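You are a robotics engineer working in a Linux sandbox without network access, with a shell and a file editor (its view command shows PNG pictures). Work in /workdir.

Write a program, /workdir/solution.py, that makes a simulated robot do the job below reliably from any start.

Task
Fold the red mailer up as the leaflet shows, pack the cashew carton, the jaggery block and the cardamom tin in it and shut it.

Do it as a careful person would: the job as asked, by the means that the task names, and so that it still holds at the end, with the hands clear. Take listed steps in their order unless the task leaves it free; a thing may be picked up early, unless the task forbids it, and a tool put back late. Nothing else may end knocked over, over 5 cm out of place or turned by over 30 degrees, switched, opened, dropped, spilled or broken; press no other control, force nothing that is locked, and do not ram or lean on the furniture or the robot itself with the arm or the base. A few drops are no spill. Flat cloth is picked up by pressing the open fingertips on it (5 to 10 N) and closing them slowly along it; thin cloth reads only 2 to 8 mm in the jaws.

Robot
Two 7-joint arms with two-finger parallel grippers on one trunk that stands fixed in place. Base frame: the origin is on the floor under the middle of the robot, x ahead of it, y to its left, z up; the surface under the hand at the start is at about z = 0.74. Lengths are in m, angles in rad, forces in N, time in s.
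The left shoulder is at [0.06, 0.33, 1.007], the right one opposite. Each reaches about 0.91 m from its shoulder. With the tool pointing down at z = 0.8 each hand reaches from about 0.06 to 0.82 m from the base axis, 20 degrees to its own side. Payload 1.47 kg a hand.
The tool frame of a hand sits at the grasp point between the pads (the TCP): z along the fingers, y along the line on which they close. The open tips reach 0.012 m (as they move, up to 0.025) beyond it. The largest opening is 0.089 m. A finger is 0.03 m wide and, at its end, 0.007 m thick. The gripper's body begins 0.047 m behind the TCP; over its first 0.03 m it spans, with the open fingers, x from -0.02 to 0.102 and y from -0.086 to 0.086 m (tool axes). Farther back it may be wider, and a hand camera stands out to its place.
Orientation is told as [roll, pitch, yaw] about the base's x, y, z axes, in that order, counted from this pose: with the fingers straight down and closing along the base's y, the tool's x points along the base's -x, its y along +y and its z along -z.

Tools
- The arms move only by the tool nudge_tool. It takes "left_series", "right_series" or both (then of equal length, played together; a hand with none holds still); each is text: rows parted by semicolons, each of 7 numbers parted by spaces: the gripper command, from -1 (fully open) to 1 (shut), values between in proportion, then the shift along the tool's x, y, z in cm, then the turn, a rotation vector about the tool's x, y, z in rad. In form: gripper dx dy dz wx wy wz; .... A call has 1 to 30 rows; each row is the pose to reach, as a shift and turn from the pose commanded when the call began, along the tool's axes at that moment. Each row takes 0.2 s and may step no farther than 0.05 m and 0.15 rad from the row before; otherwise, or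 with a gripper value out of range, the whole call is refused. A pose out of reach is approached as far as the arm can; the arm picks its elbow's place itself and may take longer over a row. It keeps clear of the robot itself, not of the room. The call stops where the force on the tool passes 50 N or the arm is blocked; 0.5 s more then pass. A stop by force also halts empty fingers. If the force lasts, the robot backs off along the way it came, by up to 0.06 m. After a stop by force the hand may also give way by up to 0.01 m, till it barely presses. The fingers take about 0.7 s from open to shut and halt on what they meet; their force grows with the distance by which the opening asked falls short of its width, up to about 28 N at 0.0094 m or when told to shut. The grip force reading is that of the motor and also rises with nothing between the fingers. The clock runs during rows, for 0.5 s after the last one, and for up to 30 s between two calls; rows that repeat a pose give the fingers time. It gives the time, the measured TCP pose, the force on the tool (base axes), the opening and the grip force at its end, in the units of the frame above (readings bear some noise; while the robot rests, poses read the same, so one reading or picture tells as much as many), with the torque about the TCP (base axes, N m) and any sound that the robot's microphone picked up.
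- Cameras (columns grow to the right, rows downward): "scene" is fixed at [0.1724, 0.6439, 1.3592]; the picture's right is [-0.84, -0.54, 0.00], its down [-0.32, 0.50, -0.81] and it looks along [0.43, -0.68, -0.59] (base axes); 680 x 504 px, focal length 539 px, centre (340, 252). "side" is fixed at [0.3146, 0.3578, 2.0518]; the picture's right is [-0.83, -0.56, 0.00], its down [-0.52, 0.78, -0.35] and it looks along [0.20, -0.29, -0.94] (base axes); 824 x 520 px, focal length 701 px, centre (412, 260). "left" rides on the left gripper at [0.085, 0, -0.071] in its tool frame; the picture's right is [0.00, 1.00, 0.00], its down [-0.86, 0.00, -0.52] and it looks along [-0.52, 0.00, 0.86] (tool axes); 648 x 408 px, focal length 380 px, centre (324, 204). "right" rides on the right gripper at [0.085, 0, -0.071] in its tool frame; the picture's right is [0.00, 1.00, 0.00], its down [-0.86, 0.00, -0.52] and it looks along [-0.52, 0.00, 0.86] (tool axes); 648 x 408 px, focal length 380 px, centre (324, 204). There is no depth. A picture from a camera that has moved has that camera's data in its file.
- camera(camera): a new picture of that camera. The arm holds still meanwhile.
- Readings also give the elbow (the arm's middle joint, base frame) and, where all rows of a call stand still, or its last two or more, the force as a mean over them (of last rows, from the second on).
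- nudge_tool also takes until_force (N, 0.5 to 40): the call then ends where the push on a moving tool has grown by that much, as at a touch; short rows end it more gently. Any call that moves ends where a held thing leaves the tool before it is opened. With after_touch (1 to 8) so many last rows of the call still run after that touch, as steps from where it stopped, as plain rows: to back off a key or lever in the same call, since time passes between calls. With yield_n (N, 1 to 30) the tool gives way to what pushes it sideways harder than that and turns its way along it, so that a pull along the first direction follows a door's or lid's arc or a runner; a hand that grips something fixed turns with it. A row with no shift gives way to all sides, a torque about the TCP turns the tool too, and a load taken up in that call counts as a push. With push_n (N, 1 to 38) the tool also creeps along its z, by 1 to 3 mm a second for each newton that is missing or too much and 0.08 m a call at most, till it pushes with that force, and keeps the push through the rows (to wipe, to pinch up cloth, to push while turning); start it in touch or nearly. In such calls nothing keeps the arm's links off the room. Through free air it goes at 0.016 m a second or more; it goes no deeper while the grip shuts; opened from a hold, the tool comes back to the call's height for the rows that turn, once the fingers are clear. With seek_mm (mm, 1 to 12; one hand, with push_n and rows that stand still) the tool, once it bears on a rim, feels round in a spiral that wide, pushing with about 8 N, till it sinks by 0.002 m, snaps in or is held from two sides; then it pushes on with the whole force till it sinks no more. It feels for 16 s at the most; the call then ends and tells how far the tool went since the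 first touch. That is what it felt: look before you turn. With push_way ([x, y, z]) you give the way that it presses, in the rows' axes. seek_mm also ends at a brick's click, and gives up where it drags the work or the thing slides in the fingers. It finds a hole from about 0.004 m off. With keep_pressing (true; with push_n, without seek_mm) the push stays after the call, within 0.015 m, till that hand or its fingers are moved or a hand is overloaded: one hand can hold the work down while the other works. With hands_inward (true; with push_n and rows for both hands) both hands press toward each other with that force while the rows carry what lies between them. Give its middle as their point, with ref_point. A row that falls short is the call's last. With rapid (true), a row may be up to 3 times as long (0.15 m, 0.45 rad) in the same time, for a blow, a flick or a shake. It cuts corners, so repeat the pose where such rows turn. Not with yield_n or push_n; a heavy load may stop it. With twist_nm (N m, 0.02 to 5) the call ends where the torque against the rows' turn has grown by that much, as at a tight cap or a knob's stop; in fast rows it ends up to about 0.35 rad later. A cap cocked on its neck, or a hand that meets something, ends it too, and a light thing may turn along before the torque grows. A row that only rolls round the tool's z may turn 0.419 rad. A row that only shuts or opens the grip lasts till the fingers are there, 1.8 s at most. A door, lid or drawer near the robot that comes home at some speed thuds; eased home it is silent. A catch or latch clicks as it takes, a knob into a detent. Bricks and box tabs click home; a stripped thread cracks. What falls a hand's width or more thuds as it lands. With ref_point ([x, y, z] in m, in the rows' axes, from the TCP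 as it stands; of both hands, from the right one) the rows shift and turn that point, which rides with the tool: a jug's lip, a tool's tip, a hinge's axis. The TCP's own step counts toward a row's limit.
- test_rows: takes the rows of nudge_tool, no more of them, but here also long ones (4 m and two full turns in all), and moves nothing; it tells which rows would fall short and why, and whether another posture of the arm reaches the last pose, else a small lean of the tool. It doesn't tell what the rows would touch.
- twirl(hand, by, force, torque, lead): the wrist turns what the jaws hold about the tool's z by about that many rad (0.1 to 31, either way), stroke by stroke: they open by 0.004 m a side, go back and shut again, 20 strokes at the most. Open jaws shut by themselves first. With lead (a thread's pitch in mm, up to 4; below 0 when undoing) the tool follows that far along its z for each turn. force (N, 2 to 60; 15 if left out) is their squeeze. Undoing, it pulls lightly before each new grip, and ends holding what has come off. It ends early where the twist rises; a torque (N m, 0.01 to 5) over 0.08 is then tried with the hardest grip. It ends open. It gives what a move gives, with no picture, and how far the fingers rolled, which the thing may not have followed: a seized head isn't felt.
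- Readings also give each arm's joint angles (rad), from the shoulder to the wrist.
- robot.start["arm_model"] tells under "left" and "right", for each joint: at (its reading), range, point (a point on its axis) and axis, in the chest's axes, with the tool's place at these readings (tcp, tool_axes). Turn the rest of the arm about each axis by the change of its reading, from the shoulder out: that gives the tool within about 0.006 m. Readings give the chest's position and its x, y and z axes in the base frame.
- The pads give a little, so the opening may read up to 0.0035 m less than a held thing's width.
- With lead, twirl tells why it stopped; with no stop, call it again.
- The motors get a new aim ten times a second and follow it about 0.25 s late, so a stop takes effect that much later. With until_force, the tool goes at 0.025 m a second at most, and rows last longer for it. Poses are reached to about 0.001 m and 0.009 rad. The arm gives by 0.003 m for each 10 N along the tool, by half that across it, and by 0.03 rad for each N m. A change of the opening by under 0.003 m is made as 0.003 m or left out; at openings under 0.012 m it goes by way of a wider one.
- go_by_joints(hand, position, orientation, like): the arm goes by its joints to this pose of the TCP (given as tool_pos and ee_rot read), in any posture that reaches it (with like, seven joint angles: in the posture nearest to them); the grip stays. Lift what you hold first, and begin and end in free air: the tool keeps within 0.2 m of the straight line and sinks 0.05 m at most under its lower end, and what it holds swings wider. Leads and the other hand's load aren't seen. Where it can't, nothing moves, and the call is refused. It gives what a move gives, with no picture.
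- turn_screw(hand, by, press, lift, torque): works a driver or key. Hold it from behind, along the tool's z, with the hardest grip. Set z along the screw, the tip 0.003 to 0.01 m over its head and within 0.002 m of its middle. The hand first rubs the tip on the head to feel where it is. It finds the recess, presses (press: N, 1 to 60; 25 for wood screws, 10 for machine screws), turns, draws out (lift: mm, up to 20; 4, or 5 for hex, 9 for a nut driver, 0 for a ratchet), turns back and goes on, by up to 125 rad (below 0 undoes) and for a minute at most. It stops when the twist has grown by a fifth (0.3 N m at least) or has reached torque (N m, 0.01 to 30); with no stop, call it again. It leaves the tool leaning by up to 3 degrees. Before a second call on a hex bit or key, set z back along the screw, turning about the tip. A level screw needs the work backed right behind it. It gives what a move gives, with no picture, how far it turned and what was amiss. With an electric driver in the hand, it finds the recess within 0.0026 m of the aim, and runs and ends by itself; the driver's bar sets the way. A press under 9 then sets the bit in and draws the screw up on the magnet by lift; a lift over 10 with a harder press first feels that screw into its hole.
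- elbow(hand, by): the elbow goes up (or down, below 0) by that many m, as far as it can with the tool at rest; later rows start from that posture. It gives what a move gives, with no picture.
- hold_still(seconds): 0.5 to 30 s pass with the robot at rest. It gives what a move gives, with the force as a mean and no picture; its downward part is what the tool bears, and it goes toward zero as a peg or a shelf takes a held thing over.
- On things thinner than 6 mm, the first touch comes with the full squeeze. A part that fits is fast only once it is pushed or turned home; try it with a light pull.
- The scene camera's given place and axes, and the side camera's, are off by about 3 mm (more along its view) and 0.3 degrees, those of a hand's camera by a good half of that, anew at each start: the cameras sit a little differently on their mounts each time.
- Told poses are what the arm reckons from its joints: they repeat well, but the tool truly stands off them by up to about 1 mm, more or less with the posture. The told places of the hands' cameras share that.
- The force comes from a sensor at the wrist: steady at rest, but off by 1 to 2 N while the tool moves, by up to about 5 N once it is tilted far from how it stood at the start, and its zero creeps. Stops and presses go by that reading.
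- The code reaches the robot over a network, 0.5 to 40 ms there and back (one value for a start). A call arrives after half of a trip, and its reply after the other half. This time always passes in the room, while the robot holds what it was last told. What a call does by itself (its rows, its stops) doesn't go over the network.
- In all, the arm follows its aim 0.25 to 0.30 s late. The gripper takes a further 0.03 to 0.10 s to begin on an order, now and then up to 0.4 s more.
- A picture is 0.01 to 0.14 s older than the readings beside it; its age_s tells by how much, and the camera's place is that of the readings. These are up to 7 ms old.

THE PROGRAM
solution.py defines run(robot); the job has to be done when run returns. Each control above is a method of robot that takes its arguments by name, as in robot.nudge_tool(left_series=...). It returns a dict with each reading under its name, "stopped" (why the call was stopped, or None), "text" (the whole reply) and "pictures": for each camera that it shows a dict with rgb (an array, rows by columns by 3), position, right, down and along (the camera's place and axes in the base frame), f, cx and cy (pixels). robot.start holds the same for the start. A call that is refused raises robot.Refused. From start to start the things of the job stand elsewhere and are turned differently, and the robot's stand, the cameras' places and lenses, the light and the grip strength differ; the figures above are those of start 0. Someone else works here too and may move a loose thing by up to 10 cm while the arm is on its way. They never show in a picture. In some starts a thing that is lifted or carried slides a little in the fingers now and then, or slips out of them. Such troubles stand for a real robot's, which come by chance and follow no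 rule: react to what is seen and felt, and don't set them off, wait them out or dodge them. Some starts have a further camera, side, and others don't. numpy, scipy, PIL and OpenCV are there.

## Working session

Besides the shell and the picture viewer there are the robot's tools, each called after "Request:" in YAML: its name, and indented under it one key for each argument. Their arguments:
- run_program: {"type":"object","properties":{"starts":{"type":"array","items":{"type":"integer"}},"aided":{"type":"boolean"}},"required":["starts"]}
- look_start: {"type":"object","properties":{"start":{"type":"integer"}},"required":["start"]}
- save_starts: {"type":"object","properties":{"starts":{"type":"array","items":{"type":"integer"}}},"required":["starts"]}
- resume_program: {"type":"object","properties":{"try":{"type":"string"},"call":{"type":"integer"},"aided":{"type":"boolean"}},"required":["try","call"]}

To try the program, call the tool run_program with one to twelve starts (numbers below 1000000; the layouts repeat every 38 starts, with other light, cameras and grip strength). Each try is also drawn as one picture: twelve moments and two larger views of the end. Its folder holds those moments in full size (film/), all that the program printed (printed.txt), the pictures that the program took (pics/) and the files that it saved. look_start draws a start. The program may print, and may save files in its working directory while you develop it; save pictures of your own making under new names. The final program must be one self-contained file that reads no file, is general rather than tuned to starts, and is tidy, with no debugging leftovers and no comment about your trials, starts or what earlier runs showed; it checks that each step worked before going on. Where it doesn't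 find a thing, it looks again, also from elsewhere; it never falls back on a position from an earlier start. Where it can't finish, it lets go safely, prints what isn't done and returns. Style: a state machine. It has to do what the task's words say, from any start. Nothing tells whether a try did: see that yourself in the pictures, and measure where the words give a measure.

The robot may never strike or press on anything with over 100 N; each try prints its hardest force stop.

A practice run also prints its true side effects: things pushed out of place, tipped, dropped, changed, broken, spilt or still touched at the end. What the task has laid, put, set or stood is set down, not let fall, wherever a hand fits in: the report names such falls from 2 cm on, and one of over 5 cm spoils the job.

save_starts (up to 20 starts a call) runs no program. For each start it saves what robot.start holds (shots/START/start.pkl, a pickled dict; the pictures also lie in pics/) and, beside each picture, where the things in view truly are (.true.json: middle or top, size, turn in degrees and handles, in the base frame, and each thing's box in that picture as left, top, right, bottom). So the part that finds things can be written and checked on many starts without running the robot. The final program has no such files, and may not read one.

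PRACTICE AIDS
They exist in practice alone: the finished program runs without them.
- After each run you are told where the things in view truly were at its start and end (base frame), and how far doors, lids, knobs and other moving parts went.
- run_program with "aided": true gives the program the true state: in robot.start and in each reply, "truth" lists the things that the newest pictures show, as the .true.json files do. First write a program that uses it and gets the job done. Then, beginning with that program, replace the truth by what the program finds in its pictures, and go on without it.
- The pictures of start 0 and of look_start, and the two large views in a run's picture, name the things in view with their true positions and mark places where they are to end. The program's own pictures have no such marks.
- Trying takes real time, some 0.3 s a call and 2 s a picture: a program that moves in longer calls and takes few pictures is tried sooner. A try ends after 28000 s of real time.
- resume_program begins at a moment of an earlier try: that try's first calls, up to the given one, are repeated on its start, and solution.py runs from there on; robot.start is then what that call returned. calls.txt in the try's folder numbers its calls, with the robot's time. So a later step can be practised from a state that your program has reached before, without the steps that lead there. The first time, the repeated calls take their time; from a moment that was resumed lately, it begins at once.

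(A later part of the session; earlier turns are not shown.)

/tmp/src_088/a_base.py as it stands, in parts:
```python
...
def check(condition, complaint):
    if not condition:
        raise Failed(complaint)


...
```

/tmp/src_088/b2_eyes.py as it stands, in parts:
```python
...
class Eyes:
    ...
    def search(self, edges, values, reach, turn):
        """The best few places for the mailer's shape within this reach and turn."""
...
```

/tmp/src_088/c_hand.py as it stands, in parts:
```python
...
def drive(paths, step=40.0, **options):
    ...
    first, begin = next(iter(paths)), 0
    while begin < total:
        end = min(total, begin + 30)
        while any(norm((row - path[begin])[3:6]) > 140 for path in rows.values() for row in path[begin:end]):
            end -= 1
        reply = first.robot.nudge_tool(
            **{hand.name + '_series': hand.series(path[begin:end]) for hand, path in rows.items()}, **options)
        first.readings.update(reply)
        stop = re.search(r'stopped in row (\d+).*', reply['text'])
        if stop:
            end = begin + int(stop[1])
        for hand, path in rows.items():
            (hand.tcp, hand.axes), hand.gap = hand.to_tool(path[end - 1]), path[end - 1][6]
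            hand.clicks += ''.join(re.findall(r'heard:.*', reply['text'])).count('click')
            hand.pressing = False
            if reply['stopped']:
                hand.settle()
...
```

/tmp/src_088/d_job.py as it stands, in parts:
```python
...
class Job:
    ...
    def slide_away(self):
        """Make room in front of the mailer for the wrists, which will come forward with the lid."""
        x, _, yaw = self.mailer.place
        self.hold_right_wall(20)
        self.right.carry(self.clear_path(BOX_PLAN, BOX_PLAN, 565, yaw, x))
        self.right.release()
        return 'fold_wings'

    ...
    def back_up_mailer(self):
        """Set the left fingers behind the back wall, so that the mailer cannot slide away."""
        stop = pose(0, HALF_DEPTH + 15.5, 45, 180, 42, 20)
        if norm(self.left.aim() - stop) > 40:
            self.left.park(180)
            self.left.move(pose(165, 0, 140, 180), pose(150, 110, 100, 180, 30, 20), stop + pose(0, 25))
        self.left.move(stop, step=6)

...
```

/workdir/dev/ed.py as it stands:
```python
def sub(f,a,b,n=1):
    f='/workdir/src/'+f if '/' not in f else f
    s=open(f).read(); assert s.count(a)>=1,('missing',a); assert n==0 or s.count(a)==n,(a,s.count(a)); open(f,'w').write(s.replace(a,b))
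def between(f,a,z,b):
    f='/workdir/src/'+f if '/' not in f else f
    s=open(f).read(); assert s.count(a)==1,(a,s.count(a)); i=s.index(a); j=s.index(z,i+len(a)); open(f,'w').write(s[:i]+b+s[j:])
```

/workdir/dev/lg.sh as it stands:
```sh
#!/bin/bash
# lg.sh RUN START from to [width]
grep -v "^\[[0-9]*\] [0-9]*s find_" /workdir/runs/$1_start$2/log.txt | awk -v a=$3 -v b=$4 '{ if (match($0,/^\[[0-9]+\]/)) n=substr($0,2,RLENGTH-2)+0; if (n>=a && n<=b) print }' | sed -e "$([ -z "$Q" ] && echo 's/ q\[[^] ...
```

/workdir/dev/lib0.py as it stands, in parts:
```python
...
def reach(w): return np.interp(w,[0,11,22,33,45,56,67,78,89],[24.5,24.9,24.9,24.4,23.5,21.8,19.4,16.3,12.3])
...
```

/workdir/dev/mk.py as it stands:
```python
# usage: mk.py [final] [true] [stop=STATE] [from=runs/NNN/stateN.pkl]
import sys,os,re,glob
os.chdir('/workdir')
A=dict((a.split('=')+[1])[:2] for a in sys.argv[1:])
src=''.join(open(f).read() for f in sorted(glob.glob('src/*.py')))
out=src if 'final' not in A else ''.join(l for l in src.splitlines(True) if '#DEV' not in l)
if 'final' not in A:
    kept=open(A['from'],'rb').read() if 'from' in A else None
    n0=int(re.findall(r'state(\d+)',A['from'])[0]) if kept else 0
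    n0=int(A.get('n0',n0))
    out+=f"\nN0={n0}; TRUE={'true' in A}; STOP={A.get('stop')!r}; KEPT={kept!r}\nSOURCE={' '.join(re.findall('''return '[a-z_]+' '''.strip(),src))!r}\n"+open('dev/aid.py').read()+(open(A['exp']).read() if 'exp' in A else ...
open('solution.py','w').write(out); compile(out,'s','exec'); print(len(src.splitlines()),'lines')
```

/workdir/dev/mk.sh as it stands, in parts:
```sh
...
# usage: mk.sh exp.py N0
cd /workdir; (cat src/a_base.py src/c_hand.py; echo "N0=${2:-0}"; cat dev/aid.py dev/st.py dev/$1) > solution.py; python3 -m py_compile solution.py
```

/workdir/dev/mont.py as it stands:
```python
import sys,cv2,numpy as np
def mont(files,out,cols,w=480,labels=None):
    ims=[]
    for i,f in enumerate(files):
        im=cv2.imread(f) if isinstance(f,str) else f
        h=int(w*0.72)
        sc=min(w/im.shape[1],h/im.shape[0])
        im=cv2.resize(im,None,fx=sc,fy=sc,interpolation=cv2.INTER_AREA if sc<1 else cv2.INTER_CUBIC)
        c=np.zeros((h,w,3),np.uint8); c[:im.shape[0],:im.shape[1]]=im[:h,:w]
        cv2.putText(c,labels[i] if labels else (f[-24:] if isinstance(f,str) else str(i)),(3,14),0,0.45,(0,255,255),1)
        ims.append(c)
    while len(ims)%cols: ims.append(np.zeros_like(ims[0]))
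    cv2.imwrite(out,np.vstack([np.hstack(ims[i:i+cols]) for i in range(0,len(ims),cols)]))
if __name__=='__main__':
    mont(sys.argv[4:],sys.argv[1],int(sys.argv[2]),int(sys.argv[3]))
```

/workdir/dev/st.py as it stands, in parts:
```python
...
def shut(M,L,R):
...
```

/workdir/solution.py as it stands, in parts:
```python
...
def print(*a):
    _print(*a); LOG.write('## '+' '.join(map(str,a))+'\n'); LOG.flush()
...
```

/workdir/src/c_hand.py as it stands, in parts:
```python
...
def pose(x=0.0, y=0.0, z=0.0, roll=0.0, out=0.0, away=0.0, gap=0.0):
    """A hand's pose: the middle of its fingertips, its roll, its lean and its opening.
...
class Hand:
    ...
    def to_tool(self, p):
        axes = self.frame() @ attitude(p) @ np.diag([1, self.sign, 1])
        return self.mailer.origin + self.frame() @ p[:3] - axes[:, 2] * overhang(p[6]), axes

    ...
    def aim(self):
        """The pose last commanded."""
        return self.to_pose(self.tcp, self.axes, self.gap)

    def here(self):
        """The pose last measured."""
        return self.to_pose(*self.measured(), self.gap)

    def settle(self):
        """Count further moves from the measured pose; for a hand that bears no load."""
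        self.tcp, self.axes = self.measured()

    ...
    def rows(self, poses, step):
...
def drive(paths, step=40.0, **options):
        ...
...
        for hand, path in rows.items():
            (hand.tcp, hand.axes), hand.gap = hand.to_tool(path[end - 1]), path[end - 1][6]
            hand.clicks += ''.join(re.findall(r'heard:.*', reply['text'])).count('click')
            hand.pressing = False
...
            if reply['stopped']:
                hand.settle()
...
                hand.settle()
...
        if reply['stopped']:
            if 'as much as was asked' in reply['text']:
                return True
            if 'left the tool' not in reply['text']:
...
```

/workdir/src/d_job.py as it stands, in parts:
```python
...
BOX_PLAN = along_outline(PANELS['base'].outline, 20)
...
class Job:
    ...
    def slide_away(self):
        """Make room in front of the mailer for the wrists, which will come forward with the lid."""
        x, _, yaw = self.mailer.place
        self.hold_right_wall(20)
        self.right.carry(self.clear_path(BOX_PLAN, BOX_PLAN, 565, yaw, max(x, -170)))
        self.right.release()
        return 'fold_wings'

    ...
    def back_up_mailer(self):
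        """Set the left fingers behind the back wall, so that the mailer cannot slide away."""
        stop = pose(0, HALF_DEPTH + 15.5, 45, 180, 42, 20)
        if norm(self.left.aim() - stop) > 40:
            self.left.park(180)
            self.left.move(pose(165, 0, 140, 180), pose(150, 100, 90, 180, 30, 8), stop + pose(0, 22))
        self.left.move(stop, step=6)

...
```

```bash
cd /workdir && grep -h "s fold_wings" runs/091_start45186/log.txt runs/091_start48267/log.txt | sed -E 's/F\[[^]]*\]//g' | cut -c1-210 | sed -n '1,2p;7,8p'; python3 - <<'EOF'
import sys; sys.path.insert(0,'dev')
from ed import *
between('c_hand.py','''        stop = re.search(r'stopped in row''','''        if reply['stopped']:
            if 'as much''','''        short = 'push_n' not in options and re.search(r'out of reach.*?row (\\d+)', reply['text'])
        if last_row := re.search(r'stopped in row (\\d+)', reply['text']) or short:
            end = begin + int(last_row[1])
        for hand, path in rows.items():
            (hand.tcp, hand.axes), hand.gap = hand.to_tool(path[end - 1]), path[end - 1][6]
            hand.clicks += ''.join(re.findall(r'heard:.*', reply['text'])).count('click')
            hand.pressing = False
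        for hand in rows:
            if reply['stopped']:
                hand.settle()
            elif short and hand.name + ' hand out of reach' in reply['text']:
                miss = norm(hand.here() - hand.aim())
                hand.settle()
                check(miss < 10, f'the {hand.name} hand cannot get there')
''')
sub('d_job.py','pose(150, 110, 100, 180, 30, 20), stop + pose(0, 25))','pose(150, 100, 90, 180, 30, 8), stop + pose(0, 22))')
sub('d_job.py','BOX_PLAN, BOX_PLAN, 565, yaw, x))','BOX_PLAN, BOX_PLAN, 565, yaw, max(x, -170)))')
EOF
sed -n '/^def drive/,$p' src/c_hand.py; ls runs/091_start45186/state*; grep ">> slide_away" runs/091_start45186/log.txt
```

```text
[357] 687s fold_wings l[125.1 60.3 145.][90 15 1]  w2.8 q[-0.3 0.4 0.1 1.7 0.2 1.1 -1.8] r[124.7 60.8 145.7][90 15 1]  w2.8 q[0.4 1.1 0.6 0.7 -0.3 1.3 -0.9] m[1 0 0] jag[35 31 13]-2
[358] 691s fold_wings l[77.1 16.3 146.6][187 -2 -12]  w3.2 q[0. 0.1 0. 2.2 -0.1 0.7 0.3] r[76.4 17. 147.8][187 -2 -12]  w3.2 q[0.8 0.9 0.2 0.8 -0.3 1.2 1.] m[0 -3 0] lW=97 rW=97
[355] 662s fold_wings l[124.5 60.7 144.9][90 15 1]  w3.3 q[-0.7 0.5 0.9 1.8 -0.2 1. -1.2] r[123.6 59.8 146.2][90 15 1]  w2.7 q[-0. 0.6 0.5 1.4 -0.1 1. -1.2] m[1 0 -1]
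[356] 665s fold_wings l[76.7 17.3 146.5][187 -2 -13]  w3.3 q[-0.2 0.2 0.6 2.1 -0.4 0.8 0.8] r[77. 17.1 147.8][187 -2 -13]  w2.7 q[0.5 0.4 0.1 1.7 -0.3 0.9 0.8] m[-2 -3 -2] rW=96 lW=98
def drive(paths, step=40.0, **options):
    """Lead each hand through its poses, all at once. Tells whether a touch (until_force) ended it."""
    rows = {hand: hand.rows(poses, step) for hand, poses in paths.items()}
    total = max(map(len, rows.values()))
    rows = {hand: path + path[-1:] * (total - len(path)) for hand, path in rows.items()}
    first, begin = next(iter(paths)), 0
    while begin < total:
        end = min(total, begin + 30)
        while any(norm((row - path[begin])[3:6]) > 140 for path in rows.values() for row in path[begin:end]):
            end -= 1
        reply = first.robot.nudge_tool(
            **{hand.name + '_series': hand.series(path[begin:end]) for hand, path in rows.items()}, **options)
        first.readings.update(reply)
        short = 'push_n' not in options and re.search(r'out of reach.*?row (\d+)', reply['text'])
        if last_row := re.search(r'stopped in row (\d+)', reply['text']) or short:
            end = begin + int(last_row[1])
        for hand, path in rows.items():
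            (hand.tcp, hand.axes), hand.gap = hand.to_tool(path[end - 1]), path[end - 1][6]
            hand.clicks += ''.join(re.findall(r'heard:.*', reply['text'])).count('click')
            hand.pressing = False
        for hand in rows:
            if reply['stopped']:
                hand.settle()
            elif short and hand.name + ' hand out of reach' in reply['text']:
                miss = norm(hand.here() - hand.aim())
                hand.settle()
                check(miss < 10, f'the {hand.name} hand cannot get there')
        if reply['stopped']:
            if 'as much as was asked' in reply['text']:
                return True
            if 'left the tool' not in reply['text']:
                raise Stopped(reply['stopped'])
            check(not first.loaded, 'what the hand held slipped out')
            end = max(end - 1, begin + 1)
        begin = end
    for hand in paths:
        if not options and not hand.pinching and norm(hand.force()) < 1.2 and norm(hand.here() - hand.aim()) > 2:
            hand.settle()
    return False
runs/091_start45186/state0.pkl
runs/091_start45186/state102.pkl
runs/091_start45186/state123.pkl
runs/091_start45186/state143.pkl
runs/091_start45186/state169.pkl
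runs/091_start45186/state203.pkl
runs/091_start45186/state214.pkl
runs/091_start45186/state251.pkl
runs/091_start45186/state280.pkl
runs/091_start45186/state286.pkl
runs/091_start45186/state307.pkl
runs/091_start45186/state313.pkl
runs/091_start45186/state334.pkl
runs/091_start45186/state340.pkl
runs/091_start45186/state346.pkl
runs/091_start45186/state360.pkl
runs/091_start45186/state38.pkl
runs/091_start45186/state380.pkl
runs/091_start45186/state395.pkl
runs/091_start45186/state415.pkl
runs/091_start45186/state430.pkl
runs/091_start45186/state44.pkl
runs/091_start45186/state450.pkl
runs/091_start45186/state6.pkl
## >> slide_away [340] 648s
```

```bash
cd /workdir && python3 dev/mk.py from=runs/091_start45186/state360.pkl stop=tuck_in && sed -i 's/pose(150, 100, 90, 180, 30, 8)/pose(150, 110, 100, 180, 30, 20)/' solution.py
```

```text
1579 lines
```

Request:
resume_program:
  try: "091_start45186"
  call: 360
  aided: true

```text
start 45186: the program ran to its end; ended at 733 s after 19 calls; force stops 0; side effects: none; picture: runs/092_start45186/film.png
truly, at the start (base frame, m): red mailer middle [0.604, 0.241, 0.741], turned -49.0 degrees; cashew carton middle [0.692, -0.076, 0.758], turned 73.0 degrees; red mailer inside top [0.607, 0.244, 0.743], turned -49.0 degrees; jaggery block middle [0.784, -0.099, 0.758], turned 80.0 degrees; cardamom tin middle [0.6, -0.052, 0.758], turned 76.0 degrees; red mailer left front ear middle [0.459, 0.269, 0.741], turned to -0.0 degrees (shut 90.0, open 0.0); red mailer front wall middle [0.534, 0.18, 0.741], turned to 0.0 degrees (shut 90.0, open 0.0); goods board middle [0.692, -0.076, 0.744], turned 76.0 degrees; red mailer right front ear middle [0.611, 0.093, 0.741], turned to -0.0 degrees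 (shut 90.0, open 0.0); red mailer left outer wall middle [0.521, 0.337, 0.741], turned to -0.0 degrees (shut 90.0, open 0.0); red mailer left wall top middle [0.496, 0.366, 0.741], turned to 0.0 degrees (shut 90.0, open 0.0); red mailer left inner wall middle [0.472, 0.394, 0.741], turned to 0.0 degrees (shut 90.0, open 0.0); red mailer left back ear middle [0.597, 0.389, 0.741], turned to 0.0 degrees (shut 90.0, open 0.0); red mailer right wall top middle [0.712, 0.116, 0.741], turned to 0.0 degrees (shut 90.0, open 0.0); red mailer right outer wall middle [0.687, 0.144, 0.741], turned to -0.0 degrees (shut 90.0, open 0.0); red mailer right inner wall middle [0.736, 0.088, 0.741], turned to 0.0 degrees (shut 90.0, open 0.0)
truly, at the end (base frame, m): red mailer middle [0.566, 0.251, 0.741], turned -86.0 degrees; cashew carton middle [0.577, 0.286, 0.753], turned 5.0 degrees; red mailer inside top [0.57, 0.251, 0.743], turned -86.0 degrees; jaggery block middle [0.598, 0.215, 0.753], turned 94.0 degrees; cardamom tin middle [0.548, 0.215, 0.753], turned 67.0 degrees; red mailer back wall middle [0.624, 0.254, 0.776], turned to 91.0 degrees (shut 90.0, open 0.0); red mailer lid middle [0.589, 0.252, 0.856], turned to 35.4 degrees (shut 90.0, open 0.0); red mailer left back ear middle [0.592, 0.343, 0.774], turned to 89.5 degrees (shut 90.0, open 0.0); red mailer left wall top middle [0.56, 0.341, 0.809], turned to 90.9 degrees (shut 90.0, open 0.0); red mailer left lid wing middle [0.564, 0.334, 0.841], turned to 87.4 degrees (shut 90.0, open 0.0); red mailer left inner wall middle [0.56, 0.337, 0.776], turned to 88.5 degrees (shut 90.0, open 0.0); red mailer left outer wall middle [0.56, 0.344, 0.776], turned to 89.6 degrees (shut 90.0, open 0.0); red mailer right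 back ear middle [0.603, 0.163, 0.774], turned to 89.5 degrees (shut 90.0, open 0.0); red mailer right lid wing middle [0.574, 0.168, 0.841], turned to 87.5 degrees (shut 90.0, open 0.0); red mailer right inner wall middle [0.571, 0.164, 0.777], turned to 93.4 degrees (shut 90.0, open 0.0); red mailer right wall top middle [0.571, 0.161, 0.81], turned to 86.0 degrees (shut 90.0, open 0.0)
truly, parts that move: red mailer left front ear turns from 90 (shut) to 0 (open) degrees: -0 at the start, -3.6 to 152.2 on the way, 89.5 at the end; red mailer front wall turns from 90 (shut) to 0 (open) degrees: 0 at the start, 0 to 136.4 on the way, 90.5 at the end; red mailer right front ear turns from 90 (shut) to 0 (open) degrees: -0 at the start, -3.6 to 153.6 on the way, 89.5 at the end; red mailer left outer wall turns from 90 (shut) to 0 (open) degrees: -0 at the start, -0 to 90.4 on the way, 89.6 at the end; red mailer left wall top turns from 90 (shut) to 0 (open) degrees: 0 at the start, -2.8 to 92.8 on the way, 90.9 at the end; red mailer left inner wall turns from 90 (shut) to 0 (open) degrees: 0 at the start, 0 to 140.3 on the way, 88.5 at the end; red mailer left back ear turns from 90 (shut) to 0 (open) degrees: 0 at the start, -6.8 to 148.9 on the way, 89.5 at the end; red mailer right wall top turns from 90 (shut) to 0 (open) degrees: 0 at the start, -2.6 to 90.2 on the way, 86 at the end
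The mailer is folded, packed and shut.
end F=91 B=91 lfe=90 lbe=90 lO=90 lT=91 lI=88 rfe=90 rO=89 rT=86 lW=87 L=35 rbe=90 K=60 rI=93 rW=88
```

```bash
cd /workdir && Q=1 dev/lg.sh 092 45186 360 400 260 | grep "back_up\|##"; python3 dev/mk.py from=runs/091_start45186/state340.pkl
```

```text
[366] 706s park<back_up_mailer l[225.4 -41.1 149.2][180 0 -5] F[-0.6 0.3 -0.2] w0.0 q[-1.8 0.6 1.6 2.2 -0.7 1. 0.3]
[368] 711s park<back_up_mailer l[223.4 -39.7 149.5][180 0 0] F[-0.3 0.4 -0.4] w0.0 q[-0. 0.1 -0.3 2.1 0. 1. -0.3]
[369] 714s back_up_mailer<crease_tuck l[151.5 106. 102.4][180 29 19] F[-0.9 0.4 -0.3] w0.0 q[-0.3 1.2 -0. 0.4 0.4 1.9 -0.2] !!left hand OOR: row 7 (row 7: the arm is stretched; short by 0.006 m and 0.035 rad)
[370] 716s back_up_mailer<crease_tuck l[-0.7 96.2 45.3][180 42 20] F[-0.3 0.1 0.1] w0.0 q[-0.2 1.1 0.1 1. 0.6 1.6 -0.3]
[371] 717s back_up_mailer<crease_tuck l[-0.3 74.9 45.][180 42 20] F[-0.5 0.7 -0.2] w0.0 q[-0.2 1. 0.1 1.2 0.6 1.5 -0.3]
## >> tuck_in [379] 733s
## The mailer is folded, packed and shut.
## end F=91 B=91 lfe=90 lbe=90 lO=90 lT=91 lI=88 rfe=90 rO=89 rT=86 lW=87 L=35 rbe=90 K=60 rI=93 rW=88
1579 lines
```

Request:
resume_program:
  try: "091_start45186"
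  call: 340
  aided: true

```text
start 45186: the program ran to its end; ended at 760 s after 59 calls; force stops 0; side effects: none; picture: runs/093_start45186/film.png
truly, at the start (base frame, m): red mailer middle [0.604, 0.241, 0.741], turned -49.0 degrees; cashew carton middle [0.692, -0.076, 0.758], turned 73.0 degrees; red mailer inside top [0.607, 0.244, 0.743], turned -49.0 degrees; jaggery block middle [0.784, -0.099, 0.758], turned 80.0 degrees; cardamom tin middle [0.6, -0.052, 0.758], turned 76.0 degrees; red mailer left front ear middle [0.459, 0.269, 0.741], turned to -0.0 degrees (shut 90.0, open 0.0); red mailer front wall middle [0.534, 0.18, 0.741], turned to 0.0 degrees (shut 90.0, open 0.0); goods board middle [0.692, -0.076, 0.744], turned 76.0 degrees; red mailer right front ear middle [0.611, 0.093, 0.741], turned to -0.0 degrees (shut 90.0, open 0.0); red mailer left outer wall middle [0.521, 0.337, 0.741], turned to -0.0 degrees (shut 90.0, open 0.0); red mailer left wall top middle [0.496, 0.366, 0.741], turned to 0.0 degrees (shut 90.0, open 0.0); red mailer left inner wall middle [0.472, 0.394, 0.741], turned to 0.0 degrees (shut 90.0, open 0.0); red mailer left back ear middle [0.597, 0.389, 0.741], turned to 0.0 degrees (shut 90.0, open 0.0); red mailer right wall top middle [0.712, 0.116, 0.741], turned to 0.0 degrees (shut 90.0, open 0.0); red mailer right outer wall middle [0.687, 0.144, 0.741], turned to -0.0 degrees (shut 90.0, open 0.0); red mailer right inner wall middle [0.736, 0.088, 0.741], turned to 0.0 degrees (shut 90.0, open 0.0)
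truly, at the end (base frame, m): red mailer middle [0.562, 0.172, 0.741], turned -85.0 degrees; red mailer left wall top middle [0.555, 0.262, 0.809], turned to 91.0 degrees (shut 90.0, open 0.0); red mailer right wall top middle [0.57, 0.082, 0.81], turned to 85.8 degrees (shut 90.0, open 0.0); red mailer left lid wing middle [0.557, 0.254, 0.782], turned to 89.1 degrees (shut 90.0, open 0.0); red mailer right lid wing middle [0.571, 0.09, 0.782], turned to 89.1 degrees (shut 90.0, open 0.0); red mailer left outer wall middle [0.555, 0.265, 0.776], turned to 89.6 degrees (shut 90.0, open 0.0); red mailer right outer wall middle [0.57, 0.078, 0.776], turned to 89.6 degrees (shut 90.0, open 0.0); red mailer right inner wall middle [0.57, 0.086, 0.777], turned to 93.6 degrees (shut 90.0, open 0.0); red mailer left inner wall middle [0.555, 0.258, 0.776], turned to 88.4 degrees (shut 90.0, open 0.0); red mailer lid middle [0.563, 0.172, 0.807], turned to 91.5 degrees (shut 90.0, open 0.0); red mailer tuck flap middle [0.506, 0.167, 0.774], turned to 88.1 degrees (shut 90.0, open 0.0); red mailer front wall middle [0.503, 0.167, 0.775], turned to 89.5 degrees (shut 90.0, open 0.0); red mailer back wall middle [0.621, 0.176, 0.776], turned to 90.8 degrees (shut 90.0, open 0.0); goods board middle [0.692, -0.076, 0.744], turned 76.0 degrees; blue napkin middle [0.792, 0.619, 0.754], its own corners [[0.814, 0.65, 0.741], [0.867, 0.598, 0.742], [0.84, 0.567, 0.749], [0.7, 0.702, 0.741]], 33% lying open
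truly, parts that move: red mailer left front ear turns from 90 (shut) to 0 (open) degrees: -0 at the start, -3.6 to 152.2 on the way, 89.5 at the end; red mailer front wall turns from 90 (shut) to 0 (open) degrees: 0 at the start, 0 to 136.4 on the way, 89.5 at the end; red mailer right front ear turns from 90 (shut) to 0 (open) degrees: -0 at the start, -3.6 to 153.6 on the way, 89.5 at the end; red mailer left outer wall turns from 90 (shut) to 0 (open) degrees: -0 at the start, -0 to 90.4 on the way, 89.6 at the end; red mailer left wall top turns from 90 (shut) to 0 (open) degrees: 0 at the start, -2.8 to 92.8 on the way, 91 at the end; red mailer left inner wall turns from 90 (shut) to 0 (open) degrees: 0 at the start, 0 to 140.3 on the way, 88.4 at the end; red mailer left back ear turns from 90 (shut) to 0 (open) degrees: 0 at the start, -6.8 to 148.9 on the way, 89.5 at the end; red mailer right wall top turns from 90 (shut) to 0 (open) degrees: 0 at the start, -2.6 to 90.2 on the way, 85.8 at the end
The mailer is folded, packed and shut.
end F=90 B=91 lfe=90 lbe=90 lO=90 lT=91 lI=88 rfe=90 rO=90 rT=86 lW=89 L=92 rbe=90 K=88 rI=94 rW=89
```

```bash
cd /workdir && Q=1 dev/lg.sh 093 45186 340 440 260 | grep "carry\|s fold_wings\|back_up\|untwist\|##"
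```

```text
[345] 658s carry<slide_away r[172.9 41.5 36.9][0 0 -20] F[-2.1 -1.4 3.6] w9.6 q[0.2 0.8 0.7 1.7 -1. 0.7 -1.8] m[83 49 0]
## >> fold_wings [346] 660s
[357] 680s fold_wings l[124.4 60.7 144.][90 15 1] F[-0.4 0.5 -0.4] w2.8 q[-0.1 0.4 0.1 1.8 0.3 1. -1.7] r[123.9 61.9 145.6][90 15 2] F[-0.5 -0.6 -0.1] w2.8 q[0.1 0.9 0.7 1.1 -0.3 1.2 -1.] m[1 0 1]
[358] 683s fold_wings l[77.2 17.1 146.1][187 -2 -12] F[-1.7 1.1 2.3] w3.2 q[0.2 0.1 0. 2.2 -0.1 0.7 0.5] r[76.3 18.2 147.6][187 -2 -12] F[-2.1 -1.2 2.4] w3.2 q[0.6 0.7 0.2 1.3 -0.3 1. 0.9] m[-1 -3 0] lW=97 rW=97
## >> crease_tuck [360] 689s
[366] 701s park<back_up_mailer l[224.7 -40.9 149.7][180 0 -5] F[-0.6 0.2 0.] w0.0 q[1.3 -0.4 -1.4 2.3 -0.5 0.9 0.3]
[367] 702s park<back_up_mailer l[224.6 -40.7 149.1][180 0 0] F[-0.7 -0.2 -0.4] w0.0 q[1.5 -0.3 -1.5 2.2 -0.4 1. 0.3]
[368] 704s back_up_mailer<crease_tuck l[2.7 98.1 44.][180 42 20] F[0.1 0.5 -0.2] w0.0 q[2.5 -1.3 -2.1 1.2 -0.3 1.3 0.3] m[-1 0 0] cas[-34 12 14]1
[369] 706s back_up_mailer<crease_tuck l[-1.3 73.8 45.3][180 42 20] F[-0.2 2. -0.8] w0.0 q[2.5 -1.3 -2. 1.3 -0.3 1.2 0.2] m[-1 0 0]
## >> tuck_in [378] 722s
[379] 727s back_up_mailer<tuck_in l[-1.5 73.5 45.][180 42 20] F[-0.4 0.4 -0.1] w0.0 q[2.5 -1.3 -2. 1.4 -0.3 1.2 0.3] m[0 -1 0]
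## >> shut_lid [391] 745s
## The mailer is folded, packed and shut.
## end F=90 B=91 lfe=90 lbe=90 lO=90 lT=91 lI=88 rfe=90 rO=90 rT=86 lW=89 L=92 rbe=90 K=88 rI=94 rW=89
```

```bash
cd /workdir && python3 dev/mk.py final && cp solution.py /tmp/final_094.py && rm -rf /tmp/src_094 && cp -r src /tmp/src_094; cat > dev/audit.py <<'EOF'
import glob,re,sys,collections,numpy as np
pat=sys.argv[1] if len(sys.argv)>1 else '0[6-9]*'
D=collections.defaultdict(list)
def F(l): return [np.array([float(x) for x in m.split()]) for m in re.findall(r' F\[([^\]]*)\]',l)]
def P(l): return np.array([float(x) for x in re.search(r' [lr]\[([^\]]*)\]',l)[1].split()])
def W(l): return [float(x) for x in re.findall(r' w([\d.]+)',l)]
def A(l,k):
    m=re.search(rf' {k}(-?\d+)',l); return int(m[1]) if m else None
for f in sorted(glob.glob(f'runs/{pat}/log.txt')):
    L=[l for l in open(f) if 'views' not in l]; st=None; look=None; prev=''
    for l in L:
        if l.startswith('  look'): look=l; D['look score'].append(A(l,'s'))
        if l.startswith('## >>'):
            new=l.split()[2]
            if look and not prev.startswith('## '):
                if (st,new)==('raise_front','square_up'): D['front>62'].append(A(look,'F'))
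                if (st,new)==('raise_back','fold_left_ears'): D['back>60'].append(A(look,'B'))
                if (st,new)==('fold_left_ears','fold_right_ears'): D['ear>=72']+=[A(look,'lfe'),A(look,'lbe')]
                if (st,new)==('fold_right_ears','raise_right_wall'): D['ear>=72']+=[A(look,'rfe'),A(look,'rbe')]
                if (st,new)==('close_right_wall','slide_over'): D['wall>78'].append(A(look,'rO'))
                if (st,new)==('close_left_wall','pack'): D['wall>78'].append(A(look,'lO'))
                if st=='crease_tuck' and new in('tuck_in','shut_lid') and A(look,'K') is not None: D['lid<55'].append(A(look,'L')); D['lid+tuck>70'].append(A(look,'L')+A(look,'K'))
                if (st,new)==('tuck_in','shut_lid'): D['in lid>55'].append(A(look,'L')); D['in tuck>78'].append(A(look,'K'))
            st=new
        if l.startswith('## The mailer') and st=='shut_lid' and 'look_at_lid' in ''.join(L): D['shut lid>84'].append(A(look,'L'))
        if l.startswith('  look') and 'raise_strip' in prev: D['wall>25'].append(A(l,'[lr]O'))
        if ' F[' in l:
            if 's roll_wall' in l and 50<P(l)[2]<75: D['astride Fz<8'].append(F(l)[0][2])
            if 's roll_wall' in l and 's roll_wall' in prev and 50<P(prev)[2]<75: D['opening<55'].append(W(l)[0])
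            if 's pinch<square' in l: D['pinch 1.5..6'].append(W(l)[0])
            if 's pinch<hold_r' in l: D['pinch 7..13'].append(W(l)[0])
            if 's raise_strip' in l and 27<P(l)[2]<34: D['strip 1.5..8'].append(W(l)[0])
            if 's touch<close_right' in l: D['ears z 63..78'].append(P(l)[2])
            if 's both<fold' in l and 's fold_wings' in prev: D['wings F<12']+=[np.linalg.norm(x) for x in F(l)]
            if 's touch<shut_lid' in l: D['lid z<79.3'].append(P(l)[2])
            if 's touch<hold_down' in l: D['hold z'].append(P(l)[2])
        prev=l
for k,v in D.items():
    v=[x for x in v if x is not None]; print(f'{k:16}',len(v),np.percentile(v,[0,3,50,97,100]).round(1))
EOF
python3 dev/audit.py
```

```text
1579 lines
look score       1251 [ 51.  146.5 270.  421.  545. ]
hold z           254 [ 3.7  4.7  8.   9.5 10.2]
front>62         51 [81.  81.5 83.  84.  85. ]
pinch 1.5..6     45 [2.7 2.7 2.8 2.9 3. ]
back>60          45 [75.  75.3 81.  82.  82. ]
ear>=72          180 [80. 81. 85. 90. 90.]
strip 1.5..8     96 [2.7 2.7 2.9 3.2 3.3]
wall>25          96 [35. 35. 37. 42. 42.]
ears z 63..78    50 [69.  69.1 69.8 70.4 70.7]
astride Fz<8     116 [ 0.5  0.7  1.6  3.5 14.5]
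wall>78          98 [84.  85.9 88.  88.  88. ]
pinch 7..13      87 [9.5 9.5 9.6 9.7 9.7]
opening<55       64 [38.3 38.4 39.2 59.6 61.2]
wings F<12       86 [0.8 1.1 3.7 6.2 6.6]
lid<55           42 [35. 35. 37. 38. 41.]
lid+tuck>70      42 [87.  87.2 90.  91.8 92. ]
lid z<79.3       44 [62.8 67.4 71.2 73.8 73.9]
shut lid>84      14 [86.  87.2 90.  90.6 91. ]
in lid>55        13 [65.  65.4 70.  72.  72. ]
in tuck>78       12 [ 90.   90.   97.  111.7 114. ]
```

```bash
cd /workdir && cat > dev/ends.py <<'EOF'
import sys,glob,re,json
import numpy as np
sys.path.insert(0,'dev')
from mont import mont
run=sys.argv[1]
A=[];B=[];L=[]
for d in sorted(glob.glob(f'runs/{run}_start*'),key=lambda d:int(d.split('start')[1])):
    num=lambda c:[int(re.findall(r'(\d+)_'+c,f)[0]) for f in sorted(glob.glob(d+f'/pics/*_{c}.png'))]
    l,r=num('left'),num('right')
    alone=[k for k in r if k and k-1 not in l]
    A.append(f'{d}/pics/{(alone or r)[-1]:03d}_right.png'); B.append(f'{d}/pics/{r[-1]:03d}_right.png'); L.append(d.split('start')[1])
mont(A,'/tmp/inside.png',4,330,L); mont(B,'/tmp/shut.png',4,330,L)
EOF
python3 dev/ends.py 088; D=runs/088_start44159; E=runs/082_start36970; python3 dev/mont.py /tmp/m.png 4 380 $(ls $D/pics/*_right.png | tail -4) $(ls $E/pics/*_right.png | tail -4); tail -36 $D/calls.txt | awk '{printf "%s:%s%s ", $1,$2,($4=="nudge_tool"?"":substr($4,1,3))}'
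```

```text
424:800.3 425:804.7 426:806.3 427:806.3cam 428:806.4cam 429:806.5cam 430:806.5cam 431:812.2 432:818.8 433:819.9 434:821.4 435:821.4cam 436:821.5cam 437:821.6cam 438:821.7cam 439:827.4 440:828.1 441:829.3 442:830.6 443:831.4 444:833.3 445:835.8go_ 446:838.9go_ 447:842.2 448:842.3cam 449:842.4cam 450:842.4cam 451:842.5cam 452:850.2 453:856.8 454:857.8 455:859.3 456:859.3cam 457:859.4cam 458:859.5cam 459:859.6cam 
```

View /tmp/m.png

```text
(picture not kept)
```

View /tmp/inside.png

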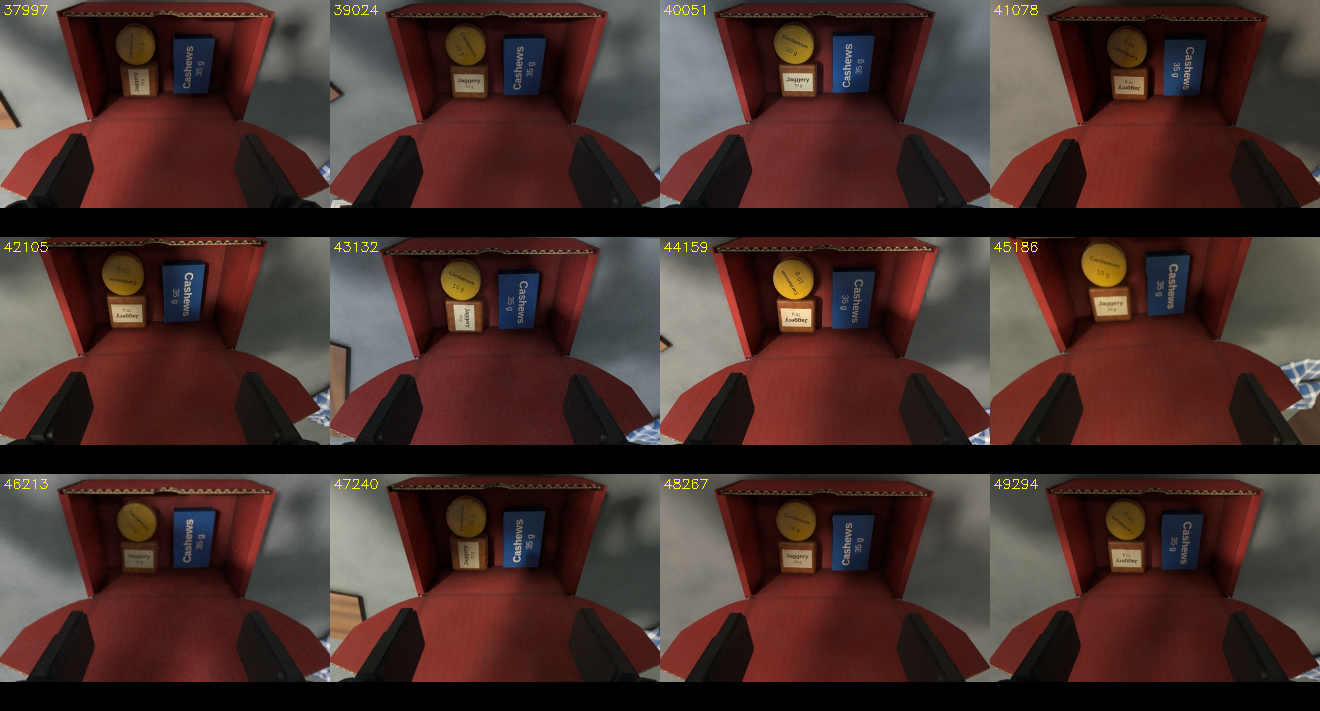

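```bash
cd /workdir && cmp solution.py /tmp/final_094.py && grep -c "truth\|pickle" solution.py
```

```text
0
```

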